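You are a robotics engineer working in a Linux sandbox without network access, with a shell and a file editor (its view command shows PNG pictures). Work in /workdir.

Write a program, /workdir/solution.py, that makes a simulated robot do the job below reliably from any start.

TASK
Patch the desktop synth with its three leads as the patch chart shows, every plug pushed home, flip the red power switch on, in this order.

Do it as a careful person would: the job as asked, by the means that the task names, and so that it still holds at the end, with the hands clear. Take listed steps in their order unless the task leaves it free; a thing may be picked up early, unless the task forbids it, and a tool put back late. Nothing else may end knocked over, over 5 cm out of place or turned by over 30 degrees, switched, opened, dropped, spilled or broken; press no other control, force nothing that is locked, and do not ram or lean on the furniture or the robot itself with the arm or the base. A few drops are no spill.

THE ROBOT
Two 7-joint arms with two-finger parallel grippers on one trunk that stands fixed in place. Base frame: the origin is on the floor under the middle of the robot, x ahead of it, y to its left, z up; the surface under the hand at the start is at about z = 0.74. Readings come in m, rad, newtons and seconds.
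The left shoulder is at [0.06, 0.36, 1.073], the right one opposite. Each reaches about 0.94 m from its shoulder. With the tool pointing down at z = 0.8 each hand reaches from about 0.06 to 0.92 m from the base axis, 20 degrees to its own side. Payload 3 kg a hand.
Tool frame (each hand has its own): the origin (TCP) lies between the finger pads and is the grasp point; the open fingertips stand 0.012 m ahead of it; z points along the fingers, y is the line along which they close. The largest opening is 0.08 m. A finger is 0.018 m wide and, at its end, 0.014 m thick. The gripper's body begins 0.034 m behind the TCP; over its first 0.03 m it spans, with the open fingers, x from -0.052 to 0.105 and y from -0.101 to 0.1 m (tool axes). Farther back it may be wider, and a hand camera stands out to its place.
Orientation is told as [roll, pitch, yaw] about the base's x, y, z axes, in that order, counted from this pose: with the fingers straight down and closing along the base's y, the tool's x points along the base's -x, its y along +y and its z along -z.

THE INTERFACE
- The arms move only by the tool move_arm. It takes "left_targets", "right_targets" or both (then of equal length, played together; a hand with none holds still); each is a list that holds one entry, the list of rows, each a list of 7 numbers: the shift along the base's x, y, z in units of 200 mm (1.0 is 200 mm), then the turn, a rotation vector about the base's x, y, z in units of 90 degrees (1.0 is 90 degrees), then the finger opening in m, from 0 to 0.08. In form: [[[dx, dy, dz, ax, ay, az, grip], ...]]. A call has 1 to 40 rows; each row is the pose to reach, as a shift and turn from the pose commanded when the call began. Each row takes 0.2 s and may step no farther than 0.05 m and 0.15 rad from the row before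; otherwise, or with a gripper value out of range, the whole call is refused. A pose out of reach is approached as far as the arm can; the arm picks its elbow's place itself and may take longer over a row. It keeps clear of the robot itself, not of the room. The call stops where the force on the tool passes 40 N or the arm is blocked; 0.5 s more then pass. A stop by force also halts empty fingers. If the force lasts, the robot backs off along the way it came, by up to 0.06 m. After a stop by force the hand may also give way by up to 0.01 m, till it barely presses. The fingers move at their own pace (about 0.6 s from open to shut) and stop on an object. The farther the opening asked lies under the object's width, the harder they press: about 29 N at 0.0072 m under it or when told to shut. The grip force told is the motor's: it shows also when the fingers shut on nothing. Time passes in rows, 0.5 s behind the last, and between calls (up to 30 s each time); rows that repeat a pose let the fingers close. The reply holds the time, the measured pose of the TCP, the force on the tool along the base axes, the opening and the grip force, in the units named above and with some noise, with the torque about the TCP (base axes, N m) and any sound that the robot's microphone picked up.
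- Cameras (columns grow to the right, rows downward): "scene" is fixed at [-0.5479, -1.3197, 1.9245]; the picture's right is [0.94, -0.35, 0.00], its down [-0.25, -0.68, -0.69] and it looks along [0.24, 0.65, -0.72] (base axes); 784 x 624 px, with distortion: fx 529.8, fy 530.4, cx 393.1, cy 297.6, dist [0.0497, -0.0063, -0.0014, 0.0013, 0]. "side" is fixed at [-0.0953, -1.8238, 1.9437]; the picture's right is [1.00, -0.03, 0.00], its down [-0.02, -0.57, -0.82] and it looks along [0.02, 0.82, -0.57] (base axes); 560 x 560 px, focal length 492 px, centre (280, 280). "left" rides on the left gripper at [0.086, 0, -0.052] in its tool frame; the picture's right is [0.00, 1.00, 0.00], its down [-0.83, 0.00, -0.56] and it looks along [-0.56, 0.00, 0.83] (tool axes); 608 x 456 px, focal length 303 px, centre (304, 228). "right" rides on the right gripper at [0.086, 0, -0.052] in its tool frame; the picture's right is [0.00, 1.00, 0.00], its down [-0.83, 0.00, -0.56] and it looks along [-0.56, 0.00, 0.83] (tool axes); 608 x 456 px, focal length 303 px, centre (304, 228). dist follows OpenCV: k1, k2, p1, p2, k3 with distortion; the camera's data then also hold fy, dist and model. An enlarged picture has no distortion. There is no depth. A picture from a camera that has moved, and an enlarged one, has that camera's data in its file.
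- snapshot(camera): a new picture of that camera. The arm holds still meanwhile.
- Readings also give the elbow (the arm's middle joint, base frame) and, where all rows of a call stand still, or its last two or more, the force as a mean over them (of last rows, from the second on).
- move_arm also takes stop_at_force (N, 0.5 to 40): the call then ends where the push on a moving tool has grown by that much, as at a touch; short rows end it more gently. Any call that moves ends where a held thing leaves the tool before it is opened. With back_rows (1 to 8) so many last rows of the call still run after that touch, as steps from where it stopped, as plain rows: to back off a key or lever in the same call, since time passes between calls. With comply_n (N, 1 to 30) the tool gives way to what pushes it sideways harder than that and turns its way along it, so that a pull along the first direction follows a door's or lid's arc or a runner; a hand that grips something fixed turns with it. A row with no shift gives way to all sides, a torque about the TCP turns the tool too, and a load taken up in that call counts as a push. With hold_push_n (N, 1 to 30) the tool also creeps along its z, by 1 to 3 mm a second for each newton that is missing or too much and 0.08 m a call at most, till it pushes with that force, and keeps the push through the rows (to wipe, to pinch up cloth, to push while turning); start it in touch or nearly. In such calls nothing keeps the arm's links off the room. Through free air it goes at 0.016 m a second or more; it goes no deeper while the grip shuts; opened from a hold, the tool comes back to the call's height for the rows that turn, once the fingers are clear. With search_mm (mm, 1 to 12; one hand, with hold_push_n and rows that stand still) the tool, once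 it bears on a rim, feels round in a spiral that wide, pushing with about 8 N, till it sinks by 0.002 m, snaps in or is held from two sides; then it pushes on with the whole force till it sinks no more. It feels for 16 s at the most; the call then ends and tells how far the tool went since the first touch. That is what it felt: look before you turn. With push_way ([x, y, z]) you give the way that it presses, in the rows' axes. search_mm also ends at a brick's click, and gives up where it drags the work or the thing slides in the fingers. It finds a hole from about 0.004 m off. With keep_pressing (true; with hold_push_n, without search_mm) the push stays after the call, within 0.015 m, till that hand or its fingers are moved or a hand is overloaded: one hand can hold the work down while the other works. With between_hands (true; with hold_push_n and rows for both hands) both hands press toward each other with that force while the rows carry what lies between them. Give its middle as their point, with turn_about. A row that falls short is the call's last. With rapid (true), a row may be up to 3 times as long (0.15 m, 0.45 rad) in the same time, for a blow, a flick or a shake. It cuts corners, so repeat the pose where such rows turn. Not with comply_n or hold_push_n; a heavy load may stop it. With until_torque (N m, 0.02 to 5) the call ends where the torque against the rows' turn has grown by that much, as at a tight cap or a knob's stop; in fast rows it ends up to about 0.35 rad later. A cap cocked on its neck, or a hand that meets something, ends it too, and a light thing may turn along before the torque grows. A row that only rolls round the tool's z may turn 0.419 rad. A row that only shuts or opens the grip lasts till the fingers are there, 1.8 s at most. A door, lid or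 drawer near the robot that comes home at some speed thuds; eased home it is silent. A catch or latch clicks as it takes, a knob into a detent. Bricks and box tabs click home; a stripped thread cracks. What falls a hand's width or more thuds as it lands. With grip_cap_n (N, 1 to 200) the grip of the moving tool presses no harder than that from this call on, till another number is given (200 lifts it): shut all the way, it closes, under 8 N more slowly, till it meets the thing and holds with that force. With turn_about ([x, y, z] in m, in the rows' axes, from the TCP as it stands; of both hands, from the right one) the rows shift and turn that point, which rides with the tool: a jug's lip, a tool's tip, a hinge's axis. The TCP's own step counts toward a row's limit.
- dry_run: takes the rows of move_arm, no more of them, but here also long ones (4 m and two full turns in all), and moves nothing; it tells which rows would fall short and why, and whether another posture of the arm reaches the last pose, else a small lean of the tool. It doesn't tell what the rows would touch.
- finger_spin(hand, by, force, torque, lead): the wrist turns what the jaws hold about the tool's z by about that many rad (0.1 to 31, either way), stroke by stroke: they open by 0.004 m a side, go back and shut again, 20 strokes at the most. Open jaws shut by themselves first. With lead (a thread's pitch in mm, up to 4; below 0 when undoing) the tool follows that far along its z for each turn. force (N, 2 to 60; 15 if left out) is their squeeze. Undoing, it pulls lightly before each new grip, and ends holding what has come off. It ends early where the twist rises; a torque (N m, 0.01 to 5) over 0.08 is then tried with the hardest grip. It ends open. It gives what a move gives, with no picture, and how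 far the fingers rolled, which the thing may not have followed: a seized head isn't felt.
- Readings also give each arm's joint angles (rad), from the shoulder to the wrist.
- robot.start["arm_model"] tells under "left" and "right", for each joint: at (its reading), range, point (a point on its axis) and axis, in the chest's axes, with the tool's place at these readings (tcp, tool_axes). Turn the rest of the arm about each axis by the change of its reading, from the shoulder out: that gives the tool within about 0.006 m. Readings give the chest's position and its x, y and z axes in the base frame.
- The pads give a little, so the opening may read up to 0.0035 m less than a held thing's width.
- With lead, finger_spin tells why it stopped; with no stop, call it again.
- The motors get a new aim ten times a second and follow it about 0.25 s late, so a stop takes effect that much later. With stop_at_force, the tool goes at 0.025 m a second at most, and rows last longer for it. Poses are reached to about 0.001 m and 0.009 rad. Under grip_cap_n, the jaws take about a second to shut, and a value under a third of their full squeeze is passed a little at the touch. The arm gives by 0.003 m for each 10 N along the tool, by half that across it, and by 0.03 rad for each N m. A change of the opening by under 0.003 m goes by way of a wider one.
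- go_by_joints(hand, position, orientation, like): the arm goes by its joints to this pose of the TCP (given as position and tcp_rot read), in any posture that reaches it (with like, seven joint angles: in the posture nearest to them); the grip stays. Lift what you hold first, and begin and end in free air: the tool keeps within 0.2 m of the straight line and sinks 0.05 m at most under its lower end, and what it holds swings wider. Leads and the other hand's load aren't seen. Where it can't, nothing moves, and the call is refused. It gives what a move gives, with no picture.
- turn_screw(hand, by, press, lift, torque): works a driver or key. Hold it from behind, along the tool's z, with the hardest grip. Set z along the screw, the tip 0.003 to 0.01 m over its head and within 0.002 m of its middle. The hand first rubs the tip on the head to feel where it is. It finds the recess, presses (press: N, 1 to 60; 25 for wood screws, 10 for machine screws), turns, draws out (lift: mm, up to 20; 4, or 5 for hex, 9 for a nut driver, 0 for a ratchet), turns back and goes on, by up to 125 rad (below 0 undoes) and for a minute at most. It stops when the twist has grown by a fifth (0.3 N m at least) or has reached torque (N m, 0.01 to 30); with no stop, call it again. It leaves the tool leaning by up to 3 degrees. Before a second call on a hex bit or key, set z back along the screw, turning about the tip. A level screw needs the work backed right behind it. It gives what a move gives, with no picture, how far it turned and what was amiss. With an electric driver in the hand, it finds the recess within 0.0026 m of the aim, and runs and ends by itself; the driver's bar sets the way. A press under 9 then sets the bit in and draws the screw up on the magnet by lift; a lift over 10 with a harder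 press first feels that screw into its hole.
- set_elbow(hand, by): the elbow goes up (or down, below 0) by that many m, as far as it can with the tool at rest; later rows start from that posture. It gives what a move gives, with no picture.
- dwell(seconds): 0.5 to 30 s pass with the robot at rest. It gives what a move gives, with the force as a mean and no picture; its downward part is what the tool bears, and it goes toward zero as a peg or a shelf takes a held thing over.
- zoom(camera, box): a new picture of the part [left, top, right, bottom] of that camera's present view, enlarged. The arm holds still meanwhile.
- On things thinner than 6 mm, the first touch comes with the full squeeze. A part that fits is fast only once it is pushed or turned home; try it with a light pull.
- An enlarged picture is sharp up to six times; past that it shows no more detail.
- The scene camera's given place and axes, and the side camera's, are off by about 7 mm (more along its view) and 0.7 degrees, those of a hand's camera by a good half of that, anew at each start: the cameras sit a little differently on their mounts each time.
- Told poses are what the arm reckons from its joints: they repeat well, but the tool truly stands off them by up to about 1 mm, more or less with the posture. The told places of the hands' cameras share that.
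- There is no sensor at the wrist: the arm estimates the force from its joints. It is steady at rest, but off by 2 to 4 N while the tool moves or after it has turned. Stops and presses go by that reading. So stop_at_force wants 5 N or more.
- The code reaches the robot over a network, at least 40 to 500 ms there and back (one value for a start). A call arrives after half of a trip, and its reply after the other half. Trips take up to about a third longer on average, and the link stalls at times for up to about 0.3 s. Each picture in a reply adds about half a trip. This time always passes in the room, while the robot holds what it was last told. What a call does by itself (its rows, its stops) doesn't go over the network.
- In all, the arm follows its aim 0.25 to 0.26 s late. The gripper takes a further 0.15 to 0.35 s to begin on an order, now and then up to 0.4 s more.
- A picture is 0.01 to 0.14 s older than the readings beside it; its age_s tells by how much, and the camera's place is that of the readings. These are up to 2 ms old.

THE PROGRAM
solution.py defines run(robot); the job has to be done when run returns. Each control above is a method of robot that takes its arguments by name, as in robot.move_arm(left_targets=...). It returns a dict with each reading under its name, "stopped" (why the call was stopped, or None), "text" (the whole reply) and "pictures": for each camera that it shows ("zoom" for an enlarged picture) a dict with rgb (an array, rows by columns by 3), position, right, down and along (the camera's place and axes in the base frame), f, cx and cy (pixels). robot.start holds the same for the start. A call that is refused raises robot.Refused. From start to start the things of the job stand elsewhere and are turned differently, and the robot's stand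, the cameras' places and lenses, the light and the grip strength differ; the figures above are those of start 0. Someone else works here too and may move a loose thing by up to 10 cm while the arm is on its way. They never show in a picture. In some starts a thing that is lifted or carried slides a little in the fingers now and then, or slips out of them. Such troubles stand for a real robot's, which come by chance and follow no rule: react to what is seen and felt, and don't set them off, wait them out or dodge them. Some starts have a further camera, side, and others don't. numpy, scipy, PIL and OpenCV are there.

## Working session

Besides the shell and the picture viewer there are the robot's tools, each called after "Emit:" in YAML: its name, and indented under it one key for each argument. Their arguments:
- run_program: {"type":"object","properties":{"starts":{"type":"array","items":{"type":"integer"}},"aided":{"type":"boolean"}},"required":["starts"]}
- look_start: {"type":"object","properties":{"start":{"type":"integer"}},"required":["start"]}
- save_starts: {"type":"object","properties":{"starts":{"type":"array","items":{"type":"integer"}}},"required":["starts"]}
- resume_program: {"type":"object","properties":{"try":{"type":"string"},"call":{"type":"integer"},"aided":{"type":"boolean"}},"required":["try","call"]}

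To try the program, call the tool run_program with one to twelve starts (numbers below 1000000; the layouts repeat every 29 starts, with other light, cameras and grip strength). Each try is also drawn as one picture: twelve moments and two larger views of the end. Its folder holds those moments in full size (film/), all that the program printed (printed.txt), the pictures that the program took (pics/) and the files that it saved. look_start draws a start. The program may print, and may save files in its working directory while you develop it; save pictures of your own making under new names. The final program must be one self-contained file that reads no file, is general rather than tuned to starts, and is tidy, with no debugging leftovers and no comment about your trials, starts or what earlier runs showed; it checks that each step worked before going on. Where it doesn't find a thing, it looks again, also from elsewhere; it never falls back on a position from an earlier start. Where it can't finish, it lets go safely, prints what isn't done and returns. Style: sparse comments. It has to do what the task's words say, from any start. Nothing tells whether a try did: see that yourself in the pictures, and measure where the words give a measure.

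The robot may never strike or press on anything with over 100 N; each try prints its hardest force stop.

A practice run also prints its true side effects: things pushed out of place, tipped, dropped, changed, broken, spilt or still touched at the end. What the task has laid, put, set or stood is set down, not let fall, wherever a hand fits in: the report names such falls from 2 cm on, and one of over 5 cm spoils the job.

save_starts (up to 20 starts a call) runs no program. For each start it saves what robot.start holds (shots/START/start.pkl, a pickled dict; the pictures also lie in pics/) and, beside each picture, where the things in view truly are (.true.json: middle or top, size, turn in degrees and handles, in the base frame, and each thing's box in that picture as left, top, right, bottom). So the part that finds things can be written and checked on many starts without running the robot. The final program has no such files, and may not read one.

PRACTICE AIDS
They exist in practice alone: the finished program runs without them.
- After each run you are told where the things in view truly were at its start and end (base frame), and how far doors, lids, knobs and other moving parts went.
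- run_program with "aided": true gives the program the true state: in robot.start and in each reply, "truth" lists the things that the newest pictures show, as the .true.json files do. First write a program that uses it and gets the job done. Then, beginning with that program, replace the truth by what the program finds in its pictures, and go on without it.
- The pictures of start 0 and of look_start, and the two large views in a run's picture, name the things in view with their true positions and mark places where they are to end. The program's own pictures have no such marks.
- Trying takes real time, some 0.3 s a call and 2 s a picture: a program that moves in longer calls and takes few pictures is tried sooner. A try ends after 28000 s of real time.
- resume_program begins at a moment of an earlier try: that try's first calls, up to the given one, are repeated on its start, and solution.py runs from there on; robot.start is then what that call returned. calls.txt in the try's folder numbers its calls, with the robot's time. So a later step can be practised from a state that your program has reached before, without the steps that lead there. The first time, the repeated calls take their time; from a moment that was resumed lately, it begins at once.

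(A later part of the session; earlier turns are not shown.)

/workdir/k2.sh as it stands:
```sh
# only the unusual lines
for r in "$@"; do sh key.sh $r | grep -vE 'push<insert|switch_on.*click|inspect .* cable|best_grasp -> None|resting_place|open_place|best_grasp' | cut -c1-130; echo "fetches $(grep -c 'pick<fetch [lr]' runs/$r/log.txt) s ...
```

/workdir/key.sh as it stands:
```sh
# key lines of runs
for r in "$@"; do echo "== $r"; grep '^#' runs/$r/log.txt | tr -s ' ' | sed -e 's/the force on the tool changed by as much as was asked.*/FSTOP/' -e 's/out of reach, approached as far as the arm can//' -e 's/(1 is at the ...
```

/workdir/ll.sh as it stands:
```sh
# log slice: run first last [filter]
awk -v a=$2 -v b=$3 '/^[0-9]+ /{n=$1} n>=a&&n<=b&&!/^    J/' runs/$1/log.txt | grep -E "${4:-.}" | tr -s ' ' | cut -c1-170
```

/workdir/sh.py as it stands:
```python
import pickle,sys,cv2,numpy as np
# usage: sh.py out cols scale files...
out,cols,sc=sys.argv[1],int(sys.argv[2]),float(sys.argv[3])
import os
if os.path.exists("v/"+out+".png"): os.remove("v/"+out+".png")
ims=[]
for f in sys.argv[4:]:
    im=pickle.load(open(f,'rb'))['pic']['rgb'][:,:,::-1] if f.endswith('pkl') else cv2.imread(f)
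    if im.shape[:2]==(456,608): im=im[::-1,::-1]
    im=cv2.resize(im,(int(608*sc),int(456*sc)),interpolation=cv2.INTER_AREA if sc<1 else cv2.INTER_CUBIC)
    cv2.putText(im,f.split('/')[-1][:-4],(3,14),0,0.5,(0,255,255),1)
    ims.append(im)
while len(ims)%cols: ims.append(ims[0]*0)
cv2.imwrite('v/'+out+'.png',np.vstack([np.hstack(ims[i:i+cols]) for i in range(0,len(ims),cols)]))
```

Emit:
run_program:
  starts: [78,165,194,223,252,438,467,496,444,473]

```text
start 78: the program ran to its end; ended at 923 s after 353 calls; force stops 0; side effects: none; picture: runs/032_start78/film.png
truly, at the start (base frame, m): yellow synth lead middle [0.747, -0.309, 0.743]; yellow synth plug middle [0.865, -0.297, 0.747], turned -95.0 degrees; yellow synth plug middle [0.862, -0.339, 0.747], turned -95.0 degrees; green synth lead middle [0.661, -0.157, 0.743]; green synth plug middle [0.576, -0.074, 0.747], turned 35.0 degrees; green synth plug middle [0.611, -0.05, 0.747], turned 35.0 degrees; purple synth lead middle [0.564, 0.169, 0.743]; purple synth plug middle [0.683, 0.175, 0.747], turned -97.0 degrees; purple synth plug middle [0.677, 0.133, 0.747], turned -97.0 degrees; red power switch middle [0.728, -0.186, 0.857], turned to -14.0 degrees (shut -14.0, open 14.0); thumb nut middle [0.656, -0.537, 0.892], turned -90.0 degrees; desktop synth tune knob middle [0.763, 0.031, 0.86], turned to -20.0 degrees (shut -140.0, open 140.0); desktop synth speed knob middle [0.76, -0.024, 0.86], turned to 40.0 degrees (shut -140.0, open 140.0); valve guard middle [0.656, -0.605, 0.859], turned -90.0 degrees; valve middle [0.656, -0.579, 0.828], turned -90.0 degrees; thumb nut middle [0.656, -0.673, 0.892], turned -90.0 degrees
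truly, at the end (base frame, m): yellow synth lead middle [0.583, 0.111, 0.748]; yellow synth plug middle [0.688, 0.027, 0.774], turned -97.0 degrees; yellow synth plug middle [0.596, 0.097, 0.75], turned -88.0 degrees; green synth lead middle [0.646, -0.119, 0.752]; green synth plug middle [0.681, -0.033, 0.774], turned -107.0 degrees; green synth plug middle [0.681, -0.025, 0.747], turned -2.0 degrees; purple synth lead middle [0.525, -0.157, 0.75]; purple synth plug middle [0.662, -0.191, 0.774], turned -97.0 degrees; purple synth plug middle [0.504, -0.286, 0.747], turned -172.0 degrees; red power switch middle [0.714, -0.181, 0.856], turned to -14.0 degrees (shut -14.0, open 14.0); desktop synth cutoff knob middle [0.745, -0.128, 0.86], turned to 75.0 degrees (shut -140.0, open 140.0); desktop synth volume knob middle [0.751, -0.076, 0.86], turned to -60.0 degrees (shut -140.0, open 140.0); thumb nut middle [0.656, -0.537, 0.892], turned -90.0 degrees; desktop synth tune knob middle [0.764, 0.033, 0.86], turned to -20.0 degrees (shut -140.0, open 140.0); desktop synth speed knob middle [0.757, -0.022, 0.86], turned to 40.0 degrees (shut -140.0, open 140.0); desktop synth middle [0.745, -0.076, 0.797], turned -97.0 degrees
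truly, parts that move: red power switch turns from -14 (shut) to 14 (open) degrees: -14 at the start, -14 to -14 on the way, -14 at the end; desktop synth tune knob turns from -140 (shut) to 140 (open) degrees: -20 at the start, -20 to -20 on the way, -20 at the end; desktop synth speed knob turns from -140 (shut) to 140 (open) degrees: 40 at the start, 40 to 40 on the way, 40 at the end; desktop synth cutoff knob turns from -140 (shut) to 140 (open) degrees: 75 at the start, 75 to 75 on the way, 75 at the end; desktop synth volume knob turns from -140 (shut) to 140 (open) degrees: -60 at the start, -60 to -60 on the way, -60 at the end
Stopped: the green lead can't be got at
Not done: the green plug in FILTER CUTOFF, the purple plug in AMP IN, the yellow plug in FILTER IN, the power switch

start 165: the program ran to its end; ended at 941 s after 411 calls; force stops 0; side effects: none; picture: runs/032_start165/film.png
truly, at the start (base frame, m): yellow synth lead middle [0.747, -0.308, 0.743]; yellow synth plug middle [0.865, -0.297, 0.747], turned -95.0 degrees; yellow synth plug middle [0.862, -0.339, 0.747], turned -95.0 degrees; green synth lead middle [0.661, -0.157, 0.743]; green synth plug middle [0.576, -0.073, 0.747], turned 35.0 degrees; green synth plug middle [0.611, -0.049, 0.747], turned 35.0 degrees; purple synth lead middle [0.564, 0.169, 0.743]; purple synth plug middle [0.683, 0.175, 0.747], turned -97.0 degrees; purple synth plug middle [0.677, 0.133, 0.747], turned -97.0 degrees; red power switch middle [0.728, -0.185, 0.857], turned to -14.0 degrees (shut -14.0, open 14.0); desktop synth tune knob middle [0.763, 0.031, 0.86], turned to -20.0 degrees (shut -140.0, open 140.0); desktop synth speed knob middle [0.76, -0.024, 0.86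], turned to 40.0 degrees (shut -140.0, open 140.0); desktop synth volume knob middle [0.758, -0.079, 0.86], turned to -60.0 degrees (shut -140.0, open 140.0); desktop synth cutoff knob middle [0.755, -0.131, 0.861], turned to 75.0 degrees (shut -140.0, open 140.0); thumb nut middle [0.656, -0.537, 0.892], turned -90.0 degrees
truly, at the end (base frame, m): yellow synth lead middle [0.586, -0.057, 0.775]; yellow synth plug middle [0.679, -0.132, 0.814], turned -93.0 degrees; yellow synth plug middle [0.686, 0.02, 0.774], turned -92.0 degrees; green synth lead middle [0.595, -0.14, 0.775]; green synth plug middle [0.677, -0.167, 0.814], turned -93.0 degrees; green synth plug middle [0.684, -0.04, 0.774], turned -93.0 degrees; purple synth lead middle [0.576, -0.138, 0.776]; purple synth plug middle [0.676, -0.198, 0.774], turned -93.0 degrees; purple synth plug middle [0.682, -0.07, 0.814], turned -93.0 degrees; red power switch middle [0.727, -0.185, 0.856], turned to 14.0 degrees (shut -14.0, open 14.0); desktop synth cutoff knob middle [0.753, -0.13, 0.86], turned to 75.0 degrees (shut -140.0, open 140.0); desktop synth volume knob middle [0.756, -0.079, 0.86], turned to -60.0 degrees (shut -140.0, open 140.0); thumb nut middle [0.656, -0.537, 0.892], turned -90.0 degrees; desktop synth tune knob middle [0.762, 0.031, 0.86], turned to -20.0 degrees (shut -140.0, open 140.0); desktop synth speed knob middle [0.759, -0.024, 0.86], turned to 40.0 degrees (shut -140.0, open 140.0); desktop synth middle [0.75, -0.078, 0.797], turned -93.0 degrees
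truly, parts that move: red power switch turns from -14 (shut) to 14 (open) degrees: -14 at the start, -14 to 14 on the way, 14 at the end; desktop synth tune knob turns from -140 (shut) to 140 (open) degrees: -20 at the start, -20 to -20 on the way, -20 at the end; desktop synth speed knob turns from -140 (shut) to 140 (open) degrees: 40 at the start, 40 to 40 on the way, 40 at the end; desktop synth volume knob turns from -140 (shut) to 140 (open) degrees: -60 at the start, -60 to -60 on the way, -60 at the end; desktop synth cutoff knob turns from -140 (shut) to 140 (open) degrees: 75 at the start, 75 to 75 on the way, 75 at the end

start 194: the program ran to its end; ended at 531 s after 241 calls; force stops 0; side effects: none; picture: runs/032_start194/film.png
truly, at the start (base frame, m): yellow synth lead middle [0.747, -0.308, 0.743]; yellow synth plug middle [0.865, -0.297, 0.747], turned -95.0 degrees; yellow synth plug middle [0.862, -0.339, 0.747], turned -95.0 degrees; green synth lead middle [0.661, -0.157, 0.743]; green synth plug middle [0.576, -0.073, 0.747], turned 35.0 degrees; green synth plug middle [0.611, -0.049, 0.747], turned 35.0 degrees; purple synth lead middle [0.564, 0.169, 0.743]; purple synth plug middle [0.683, 0.175, 0.747], turned -97.0 degrees; purple synth plug middle [0.677, 0.133, 0.747], turned -97.0 degrees; red power switch middle [0.728, -0.185, 0.857], turned to -14.0 degrees (shut -14.0, open 14.0); desktop synth tune knob middle [0.763, 0.031, 0.86], turned to -20.0 degrees (shut -140.0, open 140.0); desktop synth speed knob middle [0.76, -0.024, 0.86], turned to 40.0 degrees (shut -140.0, open 140.0); thumb nut middle [0.656, -0.537, 0.892], turned -90.0 degrees; desktop synth volume knob middle [0.758, -0.079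, 0.86], turned to -60.0 degrees (shut -140.0, open 140.0); desktop synth cutoff knob middle [0.755, -0.131, 0.861], turned to 75.0 degrees (shut -140.0, open 140.0); desktop synth middle [0.751, -0.078, 0.797], turned -93.0 degrees
truly, at the end (base frame, m): yellow synth lead middle [0.747, -0.308, 0.743]; yellow synth plug middle [0.865, -0.297, 0.747], turned -95.0 degrees; yellow synth plug middle [0.862, -0.339, 0.747], turned -95.0 degrees; green synth lead middle [0.565, -0.191, 0.745]; green synth plug middle [0.467, -0.311, 0.747], turned 45.0 degrees; green synth plug middle [0.615, -0.049, 0.751], turned 5.0 degrees; purple synth lead middle [0.564, 0.169, 0.743]; purple synth plug middle [0.683, 0.175, 0.747], turned -97.0 degrees; purple synth plug middle [0.677, 0.133, 0.747], turned -97.0 degrees; red power switch middle [0.656, -0.149, 0.857], turned to -14.0 degrees (shut -14.0, open 14.0); desktop synth cutoff knob middle [0.699, -0.106, 0.861], turned to 75.0 degrees (shut -140.0, open 140.0); desktop synth volume knob middle [0.718, -0.057, 0.86], turned to -60.0 degrees (shut -140.0, open 140.0); desktop synth tune knob middle [0.758, 0.045, 0.86], turned to -20.0 degrees (shut -140.0, open 140.0); desktop synth speed knob middle [0.738, -0.006, 0.86], turned to 40.0 degrees (shut -140.0, open 140.0); desktop synth middle [0.712, -0.055, 0.797], turned -111.0 degrees; thumb nut middle [0.656, -0.537, 0.892], turned -90.0 degrees
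truly, parts that move: red power switch turns from -14 (shut) to 14 (open) degrees: -14 at the start, -14 to -14 on the way, -14 at the end; desktop synth tune knob turns from -140 (shut) to 140 (open) degrees: -20 at the start, -20 to -20 on the way, -20 at the end; desktop synth speed knob turns from -140 (shut) to 140 (open) degrees: 40 at the start, 40 to 40 on the way, 40 at the end; desktop synth volume knob turns from -140 (shut) to 140 (open) degrees: -60 at the start, -60 to -60 on the way, -60 at the end; desktop synth cutoff knob turns from -140 (shut) to 140 (open) degrees: 75 at the start, 75 to 75 on the way, 75 at the end
Stopped: the lead is caught
Not done: the green plug in LFO OUT, the yellow plug in OSC OUT, the purple plug in FILTER OUT, the green plug in FILTER CUTOFF, the purple plug in AMP IN, the yellow plug in FILTER IN, the power switch

start 223: the program ran to its end; ended at 233 s after 118 calls; force stops 0; side effects: none; picture: runs/032_start223/film.png
truly, at the start (base frame, m): yellow synth lead middle [0.747, -0.308, 0.743]; yellow synth plug middle [0.865, -0.297, 0.747], turned -95.0 degrees; yellow synth plug middle [0.862, -0.339, 0.747], turned -95.0 degrees; green synth lead middle [0.661, -0.157, 0.743]; green synth plug middle [0.576, -0.073, 0.747], turned 35.0 degrees; green synth plug middle [0.611, -0.049, 0.747], turned 35.0 degrees; purple synth lead middle [0.564, 0.169, 0.743]; purple synth plug middle [0.683, 0.175, 0.747], turned -97.0 degrees; purple synth plug middle [0.677, 0.133, 0.747], turned -97.0 degrees; red power switch middle [0.728, -0.185, 0.857], turned to -14.0 degrees (shut -14.0, open 14.0); thumb nut middle [0.656, -0.537, 0.892], turned -90.0 degrees; desktop synth cutoff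 knob middle [0.755, -0.131, 0.861], turned to 75.0 degrees (shut -140.0, open 140.0); desktop synth tune knob middle [0.763, 0.031, 0.86], turned to -20.0 degrees (shut -140.0, open 140.0); desktop synth speed knob middle [0.76, -0.024, 0.86], turned to 40.0 degrees (shut -140.0, open 140.0); desktop synth volume knob middle [0.758, -0.079, 0.86], turned to -60.0 degrees (shut -140.0, open 140.0); valve guard middle [0.656, -0.605, 0.859], turned -90.0 degrees
truly, at the end (base frame, m): yellow synth lead middle [0.747, -0.308, 0.743]; yellow synth plug middle [0.865, -0.297, 0.747], turned -95.0 degrees; yellow synth plug middle [0.862, -0.339, 0.747], turned -95.0 degrees; green synth lead middle [0.646, -0.216, 0.746]; green synth plug middle [0.566, -0.351, 0.772], turned -162.0 degrees; green synth plug middle [0.607, -0.062, 0.749], turned -135.0 degrees; purple synth lead middle [0.564, 0.169, 0.743]; purple synth plug middle [0.683, 0.175, 0.747], turned -97.0 degrees; purple synth plug middle [0.677, 0.133, 0.747], turned -97.0 degrees; red power switch middle [0.713, -0.181, 0.857], turned to -14.0 degrees (shut -14.0, open 14.0); desktop synth cutoff knob middle [0.744, -0.128, 0.861], turned to 75.0 degrees (shut -140.0, open 140.0); desktop synth volume knob middle [0.749, -0.076, 0.86], turned to -60.0 degrees (shut -140.0, open 140.0); desktop synth tune knob middle [0.762, 0.033, 0.86], turned to -20.0 degrees (shut -140.0, open 140.0); desktop synth speed knob middle [0.756, -0.021, 0.86], turned to 40.0 degrees (shut -140.0, open 140.0); desktop synth middle [0.743, -0.076, 0.797], turned -96.0 degrees; thumb nut middle [0.656, -0.537, 0.892], turned -90.0 degrees
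truly, parts that move: red power switch turns from -14 (shut) to 14 (open) degrees: -14 at the start, -14 to -14 on the way, -14 at the end; desktop synth cutoff knob turns from -140 (shut) to 140 (open) degrees: 75 at the start, 75 to 75 on the way, 75 at the end; desktop synth tune knob turns from -140 (shut) to 140 (open) degrees: -20 at the start, -20 to -20 on the way, -20 at the end; desktop synth speed knob turns from -140 (shut) to 140 (open) degrees: 40 at the start, 40 to 40 on the way, 40 at the end; desktop synth volume knob turns from -140 (shut) to 140 (open) degrees: -60 at the start, -60 to -60 on the way, -60 at the end
Stopped: the lead is caught
Not done: the green plug in LFO OUT, the yellow plug in OSC OUT, the purple plug in FILTER OUT, the green plug in FILTER CUTOFF, the purple plug in AMP IN, the yellow plug in FILTER IN, the power switch

start 252: the program ran to its end; ended at 855 s after 366 calls; force stops 0; side effects: none; picture: runs/032_start252/film.png
truly, at the start (base frame, m): yellow synth lead middle [0.747, -0.308, 0.743]; yellow synth plug middle [0.865, -0.297, 0.747], turned -95.0 degrees; yellow synth plug middle [0.862, -0.339, 0.747], turned -95.0 degrees; green synth lead middle [0.661, -0.157, 0.743]; green synth plug middle [0.576, -0.073, 0.747], turned 35.0 degrees; green synth plug middle [0.611, -0.049, 0.747], turned 35.0 degrees; purple synth lead middle [0.564, 0.169, 0.743]; purple synth plug middle [0.683, 0.175, 0.747], turned -97.0 degrees; purple synth plug middle [0.677, 0.133, 0.747], turned -97.0 degrees; red power switch middle [0.728, -0.185, 0.857], turned to -14.0 degrees (shut -14.0, open 14.0); thumb nut middle [0.656, -0.537, 0.892], turned -90.0 degrees; desktop synth tune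 knob middle [0.763, 0.031, 0.86], turned to -20.0 degrees (shut -140.0, open 140.0); desktop synth speed knob middle [0.76, -0.024, 0.86], turned to 40.0 degrees (shut -140.0, open 140.0); valve guard middle [0.656, -0.605, 0.859], turned -90.0 degrees; desktop synth volume knob middle [0.758, -0.079, 0.86], turned to -60.0 degrees (shut -140.0, open 140.0); valve middle [0.656, -0.579, 0.828], turned -90.0 degrees
truly, at the end (base frame, m): yellow synth lead middle [0.585, -0.055, 0.775]; yellow synth plug middle [0.68, -0.133, 0.814], turned -93.0 degrees; yellow synth plug middle [0.687, 0.02, 0.774], turned -92.0 degrees; green synth lead middle [0.575, -0.123, 0.771]; green synth plug middle [0.683, -0.04, 0.774], turned -93.0 degrees; green synth plug middle [0.678, -0.168, 0.814], turned -92.0 degrees; purple synth lead middle [0.583, -0.124, 0.773]; purple synth plug middle [0.676, -0.198, 0.774], turned -94.0 degrees; purple synth plug middle [0.682, -0.07, 0.814], turned -92.0 degrees; red power switch middle [0.728, -0.185, 0.856], turned to 14.0 degrees (shut -14.0, open 14.0); desktop synth cutoff knob middle [0.754, -0.131, 0.86], turned to 75.0 degrees (shut -140.0, open 140.0); desktop synth volume knob middle [0.757, -0.079, 0.86], turned to -60.0 degrees (shut -140.0, open 140.0); thumb nut middle [0.656, -0.537, 0.892], turned -90.0 degrees; desktop synth tune knob middle [0.762, 0.031, 0.86], turned to -20.0 degrees (shut -140.0, open 140.0); desktop synth speed knob middle [0.759, -0.024, 0.86], turned to 40.0 degrees (shut -140.0, open 140.0); desktop synth middle [0.751, -0.078, 0.797], turned -93.0 degrees
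truly, parts that move: red power switch turns from -14 (shut) to 14 (open) degrees: -14 at the start, -14 to 14 on the way, 14 at the end; desktop synth tune knob turns from -140 (shut) to 140 (open) degrees: -20 at the start, -20 to -20 on the way, -20 at the end; desktop synth speed knob turns from -140 (shut) to 140 (open) degrees: 40 at the start, 40 to 40 on the way, 40 at the end; desktop synth volume knob turns from -140 (shut) to 140 (open) degrees: -60 at the start, -60 to -60 on the way, -60 at the end; desktop synth cutoff knob turns from -140 (shut) to 140 (open) degrees: 75 at the start, 75 to 75 on the way, 75 at the end; preamp gain knob turns from -140 (shut) to 140 (open) degrees: -140 at the start, -140 to -140 on the way, -140 at the end

start 438: the program ran to its end; ended at 936 s after 373 calls; force stops 0; side effects: none; picture: runs/032_start438/film.png
truly, at the start (base frame, m): yellow synth lead middle [0.614, -0.26, 0.743]; yellow synth plug middle [0.712, -0.202, 0.747], turned -60.0 degrees; yellow synth plug middle [0.733, -0.238, 0.747], turned -60.0 degrees; green synth lead middle [0.608, -0.085, 0.743]; green synth plug middle [0.533, 0.007, 0.747], turned 29.0 degrees; green synth plug middle [0.569, 0.027, 0.747], turned 29.0 degrees; purple synth lead middle [0.791, 0.228, 0.743]; purple synth plug middle [0.883, 0.304, 0.747], turned -60.0 degrees; purple synth plug middle [0.904, 0.268, 0.747], turned -60.0 degrees; red power switch middle [0.762, -0.07, 0.856], turned to -14.0 degrees (shut -14.0, open 14.0); thumb nut middle [0.656, -0.437, 0.892], turned -90.0 degrees; valve guard middle [0.656, -0.505, 0.859], turned -90.0 degrees; valve middle [0.656, -0.479, 0.828], turned -90.0 degrees; scrap tray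 middle [0.67, -0.325, 0.754], turned -88.0 degrees; thumb nut middle [0.656, -0.573, 0.892], turned -90.0 degrees; milky valve middle [0.656, -0.531, 0.828], turned -90.0 degrees
truly, at the end (base frame, m): yellow synth lead middle [0.637, 0.041, 0.783]; yellow synth plug middle [0.74, -0.028, 0.814], turned -88.0 degrees; yellow synth plug middle [0.733, 0.124, 0.774], turned -87.0 degrees; green synth lead middle [0.627, -0.008, 0.778]; green synth plug middle [0.736, 0.064, 0.774], turned -87.0 degrees; green synth plug middle [0.741, -0.063, 0.814], turned -88.0 degrees; purple synth lead middle [0.638, -0.037, 0.776]; purple synth plug middle [0.743, -0.094, 0.774], turned -88.0 degrees; purple synth plug middle [0.738, 0.034, 0.814], turned -87.0 degrees; red power switch middle [0.793, -0.076, 0.856], turned to 14.0 degrees (shut -14.0, open 14.0); thumb nut middle [0.656, -0.437, 0.892], turned -90.0 degrees; desktop synth tune knob middle [0.807, 0.143, 0.86], turned to -20.0 degrees (shut -140.0, open 140.0); valve guard middle [0.656, -0.505, 0.859], turned -90.0 degrees; desktop synth speed knob middle [0.809, 0.088, 0.86], turned to 40.0 degrees (shut -140.0, open 140.0); valve middle [0.656, -0.479, 0.828], turned -90.0 degrees; scrap tray middle [0.67, -0.325, 0.754], turned -88.0 degrees
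truly, parts that move: red power switch turns from -14 (shut) to 14 (open) degrees: -14 at the start, -14 to 14 on the way, 14 at the end; desktop synth tune knob turns from -140 (shut) to 140 (open) degrees: -20 at the start, -20 to -20 on the way, -20 at the end; desktop synth speed knob turns from -140 (shut) to 140 (open) degrees: 40 at the start, 40 to 40 on the way, 40 at the end; desktop synth volume knob turns from -140 (shut) to 140 (open) degrees: -60 at the start, -60 to -60 on the way, -60 at the end; desktop synth cutoff knob turns from -140 (shut) to 140 (open) degrees: 75 at the start, 75 to 75 on the way, 75 at the end; preamp gain knob turns from -140 (shut) to 140 (open) degrees: -140 at the start, -140 to -140 on the way, -140 at the end

start 467: the program ran to its end; ended at 977 s after 432 calls; force stops 0; side effects: none; picture: runs/032_start467/film.png
truly, at the start (base frame, m): yellow synth lead middle [0.614, -0.259, 0.743]; yellow synth plug middle [0.712, -0.202, 0.747], turned -60.0 degrees; yellow synth plug middle [0.733, -0.238, 0.747], turned -60.0 degrees; green synth lead middle [0.608, -0.085, 0.743]; green synth plug middle [0.533, 0.007, 0.747], turned 29.0 degrees; green synth plug middle [0.569, 0.028, 0.747], turned 29.0 degrees; purple synth lead middle [0.791, 0.228, 0.743]; purple synth plug middle [0.883, 0.304, 0.747], turned -60.0 degrees; purple synth plug middle [0.904, 0.268, 0.747], turned -60.0 degrees; red power switch middle [0.762, -0.07, 0.856], turned to -14.0 degrees (shut -14.0, open 14.0); thumb nut middle [0.656, -0.437, 0.892], turned -90.0 degrees
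truly, at the end (base frame, m): yellow synth lead middle [0.635, 0.052, 0.781]; yellow synth plug middle [0.733, -0.022, 0.814], turned -91.0 degrees; yellow synth plug middle [0.735, 0.131, 0.774], turned -90.0 degrees; green synth lead middle [0.622, 0.005, 0.778]; green synth plug middle [0.734, 0.071, 0.774], turned -90.0 degrees; green synth plug middle [0.732, -0.057, 0.814], turned -91.0 degrees; purple synth lead middle [0.633, -0.023, 0.775]; purple synth plug middle [0.732, -0.088, 0.774], turned -91.0 degrees; purple synth plug middle [0.733, 0.041, 0.814], turned -90.0 degrees; red power switch middle [0.783, -0.073, 0.856], turned to 13.9 degrees (shut -14.0, open 14.0); thumb nut middle [0.656, -0.437, 0.892], turned -90.0 degrees; desktop synth tune knob middle [0.809, 0.145, 0.86], turned to -20.0 degrees (shut -140.0, open 140.0); valve guard middle [0.656, -0.505, 0.859], turned -90.0 degrees; desktop synth speed knob middle [0.809, 0.09, 0.86], turned to 40.0 degrees (shut -140.0, open 140.0); valve middle [0.656, -0.479, 0.828], turned -90.0 degrees; scrap tray middle [0.67, -0.325, 0.754], turned -88.0 degrees
truly, parts that move: red power switch turns from -14 (shut) to 14 (open) degrees: -14 at the start, -14 to 14 on the way, 13.9 at the end; desktop synth tune knob turns from -140 (shut) to 140 (open) degrees: -20 at the start, -20 to -20 on the way, -20 at the end; desktop synth speed knob turns from -140 (shut) to 140 (open) degrees: 40 at the start, 40 to 40 on the way, 40 at the end; desktop synth volume knob turns from -140 (shut) to 140 (open) degrees: -60 at the start, -60 to -60 on the way, -60 at the end; desktop synth cutoff knob turns from -140 (shut) to 140 (open) degrees: 75 at the start, 75 to 75 on the way, 75 at the end; preamp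 gain knob turns from -140 (shut) to 140 (open) degrees: -140 at the start, -140 to -140 on the way, -140 at the end

start 496: the program ran to its end; ended at 902 s after 369 calls; force stops 0; side effects: none; picture: runs/032_start496/film.png
truly, at the start (base frame, m): yellow synth lead middle [0.614, -0.259, 0.743]; yellow synth plug middle [0.712, -0.202, 0.747], turned -60.0 degrees; yellow synth plug middle [0.733, -0.238, 0.747], turned -60.0 degrees; green synth lead middle [0.608, -0.085, 0.743]; green synth plug middle [0.533, 0.007, 0.747], turned 29.0 degrees; green synth plug middle [0.569, 0.028, 0.747], turned 29.0 degrees; purple synth lead middle [0.791, 0.228, 0.743]; purple synth plug middle [0.883, 0.304, 0.747], turned -60.0 degrees; purple synth plug middle [0.904, 0.268, 0.747], turned -60.0 degrees; red power switch middle [0.762, -0.07, 0.856], turned to -14.0 degrees (shut -14.0, open 14.0); desktop synth tune knob middle [0.802, 0.146, 0.861], turned to -20.0 degrees (shut -140.0, open 140.0); desktop synth speed knob middle [0.798, 0.091, 0.86], turned to 40.0 degrees (shut -140.0, open 140.0); desktop synth volume knob middle [0.794, 0.036, 0.86], turned to -60.0 degrees (shut -140.0, open 140.0); thumb nut middle [0.656, -0.437, 0.892], turned -90.0 degrees; desktop synth cutoff knob middle [0.791, -0.016, 0.86], turned to 75.0 degrees (shut -140.0, open 140.0); desktop synth middle [0.788, 0.036, 0.797], turned -94.0 degrees
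truly, at the end (base frame, m): yellow synth lead middle [0.635, 0.058, 0.782]; yellow synth plug middle [0.73, -0.019, 0.814], turned -93.0 degrees; yellow synth plug middle [0.737, 0.133, 0.774], turned -92.0 degrees; green synth lead middle [0.62, 0.013, 0.778]; green synth plug middle [0.734, 0.073, 0.774], turned -92.0 degrees; green synth plug middle [0.728, -0.054, 0.814], turned -93.0 degrees; purple synth lead middle [0.628, -0.017, 0.775]; purple synth plug middle [0.727, -0.085, 0.774], turned -93.0 degrees; purple synth plug middle [0.733, 0.043, 0.814], turned -92.0 degrees; red power switch middle [0.778, -0.072, 0.856], turned to 14.0 degrees (shut -14.0, open 14.0); thumb nut middle [0.656, -0.437, 0.892], turned -90.0 degrees; desktop synth tune knob middle [0.812, 0.145, 0.86], turned to -20.0 degrees (shut -140.0, open 140.0); valve guard middle [0.656, -0.505, 0.859], turned -90.0 degrees; desktop synth speed knob middle [0.809, 0.09, 0.86], turned to 40.0 degrees (shut -140.0, open 140.0); valve middle [0.656, -0.479, 0.828], turned -90.0 degrees; scrap tray middle [0.67, -0.325, 0.754], turned -88.0 degrees
truly, parts that move: red power switch turns from -14 (shut) to 14 (open) degrees: -14 at the start, -14 to 14 on the way, 14 at the end; desktop synth tune knob turns from -140 (shut) to 140 (open) degrees: -20 at the start, -20 to -20 on the way, -20 at the end; desktop synth speed knob turns from -140 (shut) to 140 (open) degrees: 40 at the start, 40 to 40 on the way, 40 at the end; desktop synth volume knob turns from -140 (shut) to 140 (open) degrees: -60 at the start, -60 to -60 on the way, -60 at the end; desktop synth cutoff knob turns from -140 (shut) to 140 (open) degrees: 75 at the start, 75 to 75 on the way, 75 at the end

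start 444: the program ran to its end; ended at 767 s after 332 calls; force stops 0; side effects: none; picture: runs/032_start444/film.png
truly, at the start (base frame, m): yellow synth lead middle [0.654, -0.315, 0.743]; yellow synth plug middle [0.742, -0.271, 0.747], turned -49.0 degrees; yellow synth plug middle [0.77, -0.303, 0.747], turned -49.0 degrees; green synth lead middle [0.66, -0.158, 0.743]; green synth plug middle [0.588, -0.064, 0.747], turned 27.0 degrees; green synth plug middle [0.625, -0.045, 0.747], turned 27.0 degrees; purple synth lead middle [0.617, 0.22, 0.743]; purple synth plug middle [0.73, 0.255, 0.747], turned -83.0 degrees; purple synth plug middle [0.735, 0.213, 0.747], turned -83.0 degrees; red power switch middle [0.724, -0.122, 0.857], turned to -14.0 degrees (shut -14.0, open 14.0); thumb nut middle [0.606, -0.487, 0.892], turned -90.0 degrees; desktop synth cutoff knob middle [0.758, -0.071, 0.86], turned to 75.0 degrees (shut -140.0, open 140.0); valve guard middle [0.606, -0.555, 0.859], turned -90.0 degrees
truly, at the end (base frame, m): yellow synth lead middle [0.602, 0.024, 0.788]; yellow synth plug middle [0.684, -0.064, 0.814], turned -100.0 degrees; yellow synth plug middle [0.708, 0.086, 0.774], turned -99.0 degrees; green synth lead middle [0.579, -0.024, 0.772]; green synth plug middle [0.699, 0.027, 0.774], turned -99.0 degrees; green synth plug middle [0.677, -0.099, 0.814], turned -99.0 degrees; purple synth lead middle [0.588, -0.045, 0.775]; purple synth plug middle [0.674, -0.13, 0.774], turned -100.0 degrees; purple synth plug middle [0.694, -0.003, 0.814], turned -99.0 degrees; red power switch middle [0.726, -0.122, 0.856], turned to 14.0 degrees (shut -14.0, open 14.0); thumb nut middle [0.606, -0.487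, 0.892], turned -90.0 degrees; desktop synth cutoff knob middle [0.758, -0.071, 0.86], turned to 75.0 degrees (shut -140.0, open 140.0); desktop synth tune knob middle [0.785, 0.089, 0.86], turned to -20.0 degrees (shut -140.0, open 140.0); scrap tray middle [0.619, -0.394, 0.754], turned -75.0 degrees; valve guard middle [0.606, -0.555, 0.859], turned -90.0 degrees; valve middle [0.606, -0.529, 0.828], turned -90.0 degrees
truly, parts that move: red power switch turns from -14 (shut) to 14 (open) degrees: -14 at the start, -14 to 14 on the way, 14 at the end; desktop synth cutoff knob turns from -140 (shut) to 140 (open) degrees: 75 at the start, 75 to 75 on the way, 75 at the end; desktop synth tune knob turns from -140 (shut) to 140 (open) degrees: -20 at the start, -20 to -20 on the way, -20 at the end; desktop synth speed knob turns from -140 (shut) to 140 (open) degrees: 40 at the start, 40 to 40 on the way, 40 at the end; desktop synth volume knob turns from -140 (shut) to 140 (open) degrees: -60 at the start, -60 to -60 on the way, -60 at the end; preamp gain knob turns from -140 (shut) to 140 (open) degrees: -140 at the start, -140 to -140 on the way, -140 at the end

start 473: the program ran to its end; ended at 1185 s after 503 calls; force stops 0; side effects: purple synth lead is still touched; picture: runs/032_start473/film.png
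truly, at the start (base frame, m): yellow synth lead middle [0.654, -0.315, 0.743]; yellow synth plug middle [0.742, -0.272, 0.747], turned -49.0 degrees; yellow synth plug middle [0.77, -0.303, 0.747], turned -49.0 degrees; green synth lead middle [0.66, -0.159, 0.743]; green synth plug middle [0.588, -0.064, 0.747], turned 27.0 degrees; green synth plug middle [0.625, -0.045, 0.747], turned 27.0 degrees; purple synth lead middle [0.617, 0.219, 0.743]; purple synth plug middle [0.73, 0.255, 0.747], turned -83.0 degrees; purple synth plug middle [0.735, 0.213, 0.747], turned -83.0 degrees; red power switch middle [0.724, -0.122, 0.857], turned to -14.0 degrees (shut -14.0, open 14.0); thumb nut middle [0.606, -0.487, 0.892], turned -90.0 degrees; desktop synth cutoff knob middle [0.758, -0.071, 0.86], turned to 75.0 degrees (shut -140.0, open 140.0); scrap tray middle [0.62, -0.375, 0.754], turned -88.0 degrees; desktop synth volume knob middle [0.766, -0.02, 0.86], turned to -60.0 degrees (shut -140.0, open 140.0); valve guard middle [0.606, -0.555, 0.859], turned -90.0 degrees; valve middle [0.606, -0.529, 0.828], turned -90.0 degrees
truly, at the end (base frame, m): yellow synth lead middle [0.582, 0.077, 0.767]; yellow synth plug middle [0.708, 0.086, 0.774], turned -99.0 degrees; yellow synth plug middle [0.606, 0.103, 0.751], turned 133.0 degrees; green synth lead middle [0.599, 0.001, 0.789]; green synth plug middle [0.698, 0.027, 0.774], turned -99.0 degrees; green synth plug middle [0.677, -0.1, 0.814], turned -99.0 degrees; purple synth lead middle [0.589, -0.054, 0.779]; purple synth plug middle [0.673, -0.13, 0.774], turned -100.0 degrees; purple synth plug middle [0.694, -0.003, 0.814], turned -98.0 degrees; red power switch middle [0.725, -0.123, 0.856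], turned to -14.0 degrees (shut -14.0, open 14.0); desktop synth middle [0.76, -0.019, 0.797], turned -99.0 degrees; desktop synth volume knob middle [0.766, -0.02, 0.86], turned to -60.0 degrees (shut -140.0, open 140.0); desktop synth speed knob middle [0.775, 0.034, 0.86], turned to 40.0 degrees (shut -140.0, open 140.0); desktop synth cutoff knob middle [0.758, -0.071, 0.86], turned to 75.0 degrees (shut -140.0, open 140.0); patch chart middle [0.959, 0.093, 0.873], turned -90.0 degrees; scrap tray middle [0.617, -0.4, 0.754], turned -71.0 degrees
truly, parts that move: red power switch turns from -14 (shut) to 14 (open) degrees: -14 at the start, -14 to -14 on the way, -14 at the end; desktop synth cutoff knob turns from -140 (shut) to 140 (open) degrees: 75 at the start, 75 to 75 on the way, 75 at the end; desktop synth volume knob turns from -140 (shut) to 140 (open) degrees: -60 at the start, -60 to -60 on the way, -60 at the end; desktop synth tune knob turns from -140 (shut) to 140 (open) degrees: -20 at the start, -20 to -20 on the way, -20 at the end; desktop synth speed knob turns from -140 (shut) to 140 (open) degrees: 40 at the start, 40 to 40 on the way, 40 at the end
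Stopped: a cable is hooked on the right hand
Not done: the yellow plug in FILTER IN, the power switch
```

```bash
cd /workdir; sh k2.sh $(ls runs | grep ^032)
```

```text
== 032_start165
24 t39 pinch -> right
42 free<patch !! ["stopped in row 19 (right hand): FSTOP
44 free<patch !! ["stopped in row 6 (right hand): FSTOP
61 t131 pinch -> right
142 put_down<fetch !! ["stopped in row 11 (right hand): FSTOP
162 bring<patch !! ['heard: thud, thud']
167 SETBACK the yellow lead isn't in the fingers check_hold<bring
394 out  -0.0020 -0.0009 -0.0015 0.0003 0.0003 -0.0001
fetches 4 snaps 6
== 032_start194
24 t40 pinch -> right
35 free<patch !! ["stopped in row 12 (right hand): FSTOP
37 free<patch !! ["stopped in row 6 (right hand): FSTOP
38 SETBACK the lead is caught free<patch
41 put_down !! ["stopped in row 14 (right hand): FSTOP
43 put_down !! ["stopped in row 10 (right hand): FSTOP
45 put_down !! ["stopped in row 10 (right hand): FSTOP
47 put_down !! ["stopped in row 11 (right hand): FSTOP
49 put_down !! ["stopped in row 8 (right hand): FSTOP
51 put_down !! ["stopped in row 4 (right hand): FSTOP
59 t123 pinch -> right
69 free<patch !! ["stopped in row 9 (right hand): FSTOP
71 free<patch !! ["stopped in row 4 (right hand): FSTOP
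72 SETBACK the lead is caught free<patch
73 put_down !! ["stopped in row 4 (right hand): FSTOP
75 put_down !! ["stopped in row 4 (right hand): FSTOP
86 t179 pinch -> right
94 free<patch !! ["stopped in row 9 (right hand): FSTOP
96 free<patch !! ["stopped in row 5 (right hand): FSTOP
97 SETBACK the lead is caught free<patch
110 t236 pinch -> right
119 free<patch !! ["stopped in row 8 (right hand): FSTOP
121 free<patch !! ["stopped in row 5 (right hand): FSTOP
122 SETBACK the lead is caught free<patch
124 put_down !! ["stopped in row 5 (right hand): FSTOP
126 put_down !! ["stopped in row 6 (right hand): FSTOP
137 t296 pinch -> right
146 free<patch !! ["stopped in row 7 (right hand): FSTOP
148 free<patch !! ["stopped in row 6 (right hand): FSTOP
149 SETBACK the lead is caught free<patch
151 put_down !! ["stopped in row 4 (right hand): FSTOP
153 put_down !! ["stopped in row 6 (right hand): FSTOP
164 t353 pinch -> right
173 free<patch !! ["stopped in row 7 (right hand): FSTOP
175 free<patch !! ["stopped in row 6 (right hand): FSTOP
176 SETBACK the lead is caught free<patch
178 put_down !! ["stopped in row 6 (right hand): FSTOP
180 put_down !! ["stopped in row 5 (right hand): FSTOP
191 t411 pinch -> right
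200 free<patch !! ["stopped in row 9 (right hand): FSTOP
202 free<patch !! ["stopped in row 4 (right hand): FSTOP
203 SETBACK the lead is caught free<patch
205 put_down !! ["stopped in row 4 (right hand): FSTOP
207 put_down !! ["stopped in row 4 (right hand): FSTOP
218 t473 pinch -> right
226 free<patch !! ["stopped in row 8 (right hand): FSTOP
228 free<patch !! ["stopped in row 4 (right hand): FSTOP
229 SETBACK the lead is caught free<patch
231 put_down !! ["stopped in row 4 (right hand): FSTOP
233 put_down !! ["stopped in row 4 (right hand): FSTOP
fetches 0 snaps 0
== 032_start223
24 t38 pinch -> right
35 free<patch !! ["stopped in row 11 (right hand): FSTOP
36 free<patch !! ['stopped in row 2 (right hand): the held thing left the tool; the commanded pose is now the measured one']
41 SETBACK the green lead isn't in the fingers check_hold<free
45 t90 pinch -> right
48 SETBACK the green lead has moved aim_again<straddle
53 t106 pinch -> right
56 SETBACK the green lead has moved aim_again<straddle
61 t120 pinch -> right
64 SETBACK the green lead has moved aim_again<straddle
69 t135 pinch -> right
73 SETBACK the green lead has moved aim_again<straddle
78 t154 pinch -> right
81 SETBACK the green lead has moved aim_again<straddle
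86 t168 pinch -> right
89 SETBACK the green lead has moved aim_again<straddle
94 t183 pinch -> right
105 free<patch !! ["stopped in row 3 (right hand): FSTOP
107 free<patch !! ["stopped in row 2 (right hand): FSTOP
108 SETBACK the lead is caught free<patch
109 put_down !! ["stopped in row 3 (right hand): FSTOP
111 put_down !! ["stopped in row 3 (right hand): FSTOP
113 put_down !! ["stopped in row 3 (right hand): FSTOP
fetches 0 snaps 0
== 032_start252
24 t38 pinch -> right
42 free<patch !! ["stopped in row 19 (right hand): FSTOP
44 free<patch !! ["stopped in row 7 (right hand): FSTOP
61 t128 pinch -> right
350 out  -0.0007 -0.0017 -0.0014 0.0000 0.0008 0.0000
fetches 2 snaps 6
== 032_start438
34 bring<patch !! ["stopped in row 26 (right hand): FSTOP
116 t299 pinch -> left
193 out  -0.0000 -0.0010 0.0120 -0.0007 -0.0014 0.0121
200 push<press_home !! ["stopped in row 5 (right hand): FSTOP
221 out  -0.0009 -0.0014 0.0097 -0.0015 -0.0018 0.0098
228 push<press_home !! ["stopped in row 3 (right hand): FSTOP
231 push<press_home !! ["stopped in row 3 (right hand): FSTOP
234 push<press_home !! ['heard: snap', "stopped in row 7 (right hand): FSTOP
357 out  -0.0011 -0.0017 -0.0016 0.0007 -0.0004 -0.0001
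fetches 2 snaps 6
== 032_start444
24 t38 pinch -> right
315 out  -0.0020 -0.0010 -0.0012 0.0013 0.0004 0.0005
fetches 2 snaps 6
== 032_start467
74 out  0.0014 0.0012
145 t336 pinch -> left
205 t520 enter left FILTER OUT -> False
213 SETBACK the purple plug doesn't go into FILTER OUT insert<patch
234 pick<bring !! ['stopped in row 1 (right hand): the held thing left the tool; the commanded pose is now the measured one']
275 out  -0.0013 -0.0003 0.0119 -0.0017 -0.0009 0.0118
416 out  -0.0015 -0.0014 -0.0011 0.0039 0.0032 -0.0000 -0.0020 -0.0014 -0.0007 0.0003 -0.0001 -0.0000
fetches 2 snaps 6
== 032_start473
24 t38 pinch -> right
108 put_down<fetch !! ["stopped in row 6 (right hand): FSTOP
193 clear_hands<survey !! ['heard: thud']
240 t580 stray_lead green -> yellow ['P[-113, -22, 7]-30/0'] cable22
302 t722 stray_lead purple -> yellow ['P[-119, 30, 7]52/-0'] cable24
312 put_down<fetch !! ["stopped in row 15 (right hand): FSTOP
314 put_down<fetch !! ["stopped in row 6 (right hand): FSTOP
325 t777 stray_lead purple -> yellow ['P[-110, 48, 7]42/-0'] cable22
335 put_down<fetch !! ['stopped in row 11 (right hand): the held thing left the tool; the commanded pose is now the measured one']
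341 withdraw<let_go !! ["stopped in row 23 (right hand): FSTOP
343 withdraw<let_go !! ["stopped in row 7 (right hand): FSTOP
421 SETBACK the yellow lead isn't in the fingers check_hold<pick
433 bring<patch !! ["stopped in row 2 (left hand): FSTOP
437 SETBACK the yellow lead isn't in the fingers check_hold<bring
460 enter<insert !! ["stopped in row 10 (right hand): FSTOP
462 t1107 enter right FILTER IN -> False
466 SETBACK a cable hangs on the yellow plug measure<insert
469 put_down !! ["stopped in row 22 (right hand): FSTOP
471 put_down !! ["stopped in row 9 (right hand): FSTOP
473 put_down !! ["stopped in row 6 (right hand): FSTOP
480 withdraw<let_go !! ["stopped in row 18 (right hand): FSTOP
482 withdraw<let_go !! ["stopped in row 5 (right hand): FSTOP
486 withdraw<let_go !! ["stopped in row 11 (right hand): FSTOP
488 withdraw<let_go !! ["stopped in row 6 (right hand): FSTOP
492 withdraw<let_go !! ["stopped in row 15 (right hand): FSTOP
494 withdraw<let_go !! ["stopped in row 6 (right hand): FSTOP
498 withdraw<let_go !! ["stopped in row 13 (right hand): FSTOP
500 withdraw<let_go !! ["stopped in row 6 (right hand): FSTOP
fetches 14 snaps 5
== 032_start496
124 out  -0.0017 0.0008 -0.0020 -0.0005
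131 push<press_home !! ["stopped in row 3 (left hand): FSTOP
143 t347 pinch -> left
164 put_down<free !! ["stopped in row 11 (left hand): FSTOP
219 out  -0.0016 -0.0010 0.0116 -0.0021 -0.0014 0.0114
226 push<press_home !! ["stopped in row 4 (right hand): FSTOP
229 push<press_home !! ["stopped in row 3 (right hand): FSTOP
353 out  -0.0016 -0.0010 -0.0016 0.0005 -0.0001 -0.0005
fetches 2 snaps 6
== 032_start78
24 t45 pinch -> right
35 free<patch !! ["stopped in row 11 (right hand): FSTOP
37 free<patch !! ["stopped in row 5 (right hand): FSTOP
38 SETBACK the lead is caught free<patch
41 put_down !! ["stopped in row 11 (right hand): FSTOP
43 put_down !! ["stopped in row 8 (right hand): FSTOP
45 put_down !! ["stopped in row 12 (right hand): FSTOP
47 put_down !! ["stopped in row 11 (right hand): FSTOP
49 put_down !! ["stopped in row 14 (right hand): FSTOP
51 put_down !! ["stopped in row 4 (right hand): FSTOP
59 t134 pinch -> right
66 pick<free !! ['stopped in row 1 (right hand): the held thing left the tool; the commanded pose is now the measured one']
140 put_down<fetch !! ["stopped in row 9 (right hand): FSTOP
142 put_down<fetch !! ["stopped in row 4 (right hand): FSTOP
278 t757 stray_lead green -> yellow ['P[-149, -65, 8]-78/0'] cable22
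302 t825 stray_lead green -> yellow ['P[-168, 52, 7]-36/0'] cable22
322 SETBACK the green lead can't be got at comb<fetch
328 SETBACK the green lead can't be got at comb<fetch
332 SETBACK the green lead can't be got at comb<fetch
336 SETBACK the green lead can't be got at comb<fetch
340 SETBACK the green lead can't be got at comb<fetch
344 SETBACK the green lead can't be got at comb<fetch
348 SETBACK the green lead can't be got at comb<fetch
352 SETBACK the green lead can't be got at comb<fetch
fetches 10 snaps 3
```

```bash
cd /workdir && for s in 194 165 444; do sh ll.sh 032_start$s 24 44 'free<patch [lr]|best_grasp' | cut -c1-140; done; for r in 023_start322 024_start351 018_start293; do sh k2.sh $r | grep out; done; python sh.py a 3 0.9 runs/032_start194/p058.pkl runs/032_start165/p060.pkl runs/032_start223/p044.pkl runs/032_start444/p05[3-6].pkl | head -1
```

```text
# 24 t40 best_grasp -> G(right P[-111, -11, 6]128/-0 skew0 lean6 op17 c0.3)
32 t67 free<patch r [560.9 -54.1 794.2] [ 0.5 -5.9 125.1] F [1.4, -0.6, -1.7] w5.0
33 t68 free<patch r [547.4 -54.7 794.1] [ 0.4 -5.9 125.1] F [4.7, -4.3, -1.3] w5.0
34 t77 free<patch r [ 538.2 -248.9 793.9] [ 0.3 -6. 125.4] F [1.5, 0.8, -1.0] w5.0
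35 t80 free<patch r [ 538.3 -294.7 795. ] [ -0.3 -5.9 126.3] F [5.0, 2.9, -1.1] w5.3
36 t81 free<patch r [ 536.7 -280.5 794.3] [ 0. -5.6 125.6] F [1.3, 0.3, -0.8] w5.2
37 t83 free<patch r [ 536.2 -297.4 794.3] [ -0.2 -5.5 125.7] F [3.6, 4.9, -0.6] w5.3
38 t84 free<patch r [ 534.7 -283.4 794.8] [ 0.3 -5.7 124.5] F [3.1, 2.2, -0.2] w5.0
# 24 t39 best_grasp -> G(right P[-108, -10, 6]128/0 skew180 lean6 op28 c0.3)
34 t67 free<patch r [589.3 -90.8 794.9] [ -0.1 -5.5 -54.7] F [2.2, -4.5, -1.9] w12.9
35 t68 free<patch r [575.7 -90.5 794.7] [ -0.1 -5.5 -54.7] F [2.3, -3.3, -1.3] w12.9
36 t76 free<patch r [ 566.9 -287.4 794.5] [ 0.1 -5.4 -54.4] F [3.6, 3.3, -2.8] w12.9
37 t77 free<patch r [ 566.4 -291.2 795.1] [ 0.1 -5.4 -54.3] F [6.2, 5.5, -2.7] w12.9
39 t84 free<patch l [663.8 -3.9 960. ] [-30.5 -30.8 14. ] F [1.5, 0.6, 0.4] w0.0
40 t90 free<patch l [661.2 -54.5 846.7] [-30.5 -30.8 14. ] F [-1.3, 0.9, 0.6] w0.0
41 t95 free<patch l [686.8 -58.1 860.3] [-30.1 -30.1 13.7] F [-15.2, 1.2, -0.9] w0.0
42 t99 free<patch r [ 493.9 -332.4 791.5] [ 0.3 -5.6 -54.4] F [1.3, 3.1, -0.8] w12.9
43 t100 free<patch r [ 506.1 -324.9 792.1] [ -0.2 -5.9 -54.9] F [-0.4, 1.1, 0.0] w12.9
44 t102 free<patch r [ 489.7 -334. 791.4] [ 0. -5.9 -54.5] F [2.9, 0.6, -0.3] w12.9
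# 24 t38 best_grasp -> G(right P[-96, -80, 7]127/-0 skew0 lean6 op17 c0.2)
32 t61 free<patch r [577.4 -42. 794.7] [ -0.1 -5.9 117.6] F [0.0, -0.6, -3.3] w5.0
33 t62 free<patch r [577.3 -42. 794.5] [ -0.1 -5.9 117.6] F [0.0, -0.2, -0.1] w5.0
34 t69 free<patch r [ 562.5 -202.3 795.5] [ -0.2 -5.9 117.7] F [0.1, 2.0, 1.6] w5.0
37 t77 free<patch l [681.2 68.2 959.5] [-30.3 -30.4 7. ] F [-1.6, -1.2, -1.3] w0.0
38 t84 free<patch l [672.2 17.7 845.6] [-30.3 -30.4 7. ] F [-0.6, -0.2, 1.6] w0.0
39 t88 free<patch l [698.9 11. 859.8] [-30.1 -30.1 7.1] F [-14.3, 2.9, 0.2] w0.0
40 t97 free<patch r [ 386.1 -275.2 784.7] [ -0.2 -5.8 117.6] F [2.4, 0.1, 0.8] w5.0
41 t101 free<patch l [673. 17.5 845.5] [-30.2 -30.7 7.2] F [1.2, 1.5, -1.8] w0.0
42 t103 free<patch l [680.4 66.2 959.8] [-30.2 -30.7 7.2] F [0.1, 0.4, -0.5] w0.0
324 out  -0.0019 0.0004 -0.0012 0.0043 0.0050 -0.0001 -0.0014 0.0003 -0.0004 0.0005 -0.0008 -0.0002
421 out  -0.0009 -0.0015 -0.0011 0.0013 0.0034 -0.0005 -0.0004 -0.0016 -0.0005 0.0013 -0.0004 -0.0005
130 out  -0.0018 0.0012 -0.0014 0.0011
264 out  -0.0021 -0.0016 -0.0016 0.0096 -0.0016 -0.0012 -0.0004 0.0097
351 out  -0.0021 -0.0016 -0.0017 0.0000 0.0108 -0.0010 -0.0012 -0.0007 -0.0001 0.0105
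420 out  -0.0020 -0.0016 -0.0017 0.0002 0.0034 -0.0002 -0.0006 -0.0013 -0.0005 -0.0001 -0.0002 -0.0004
```

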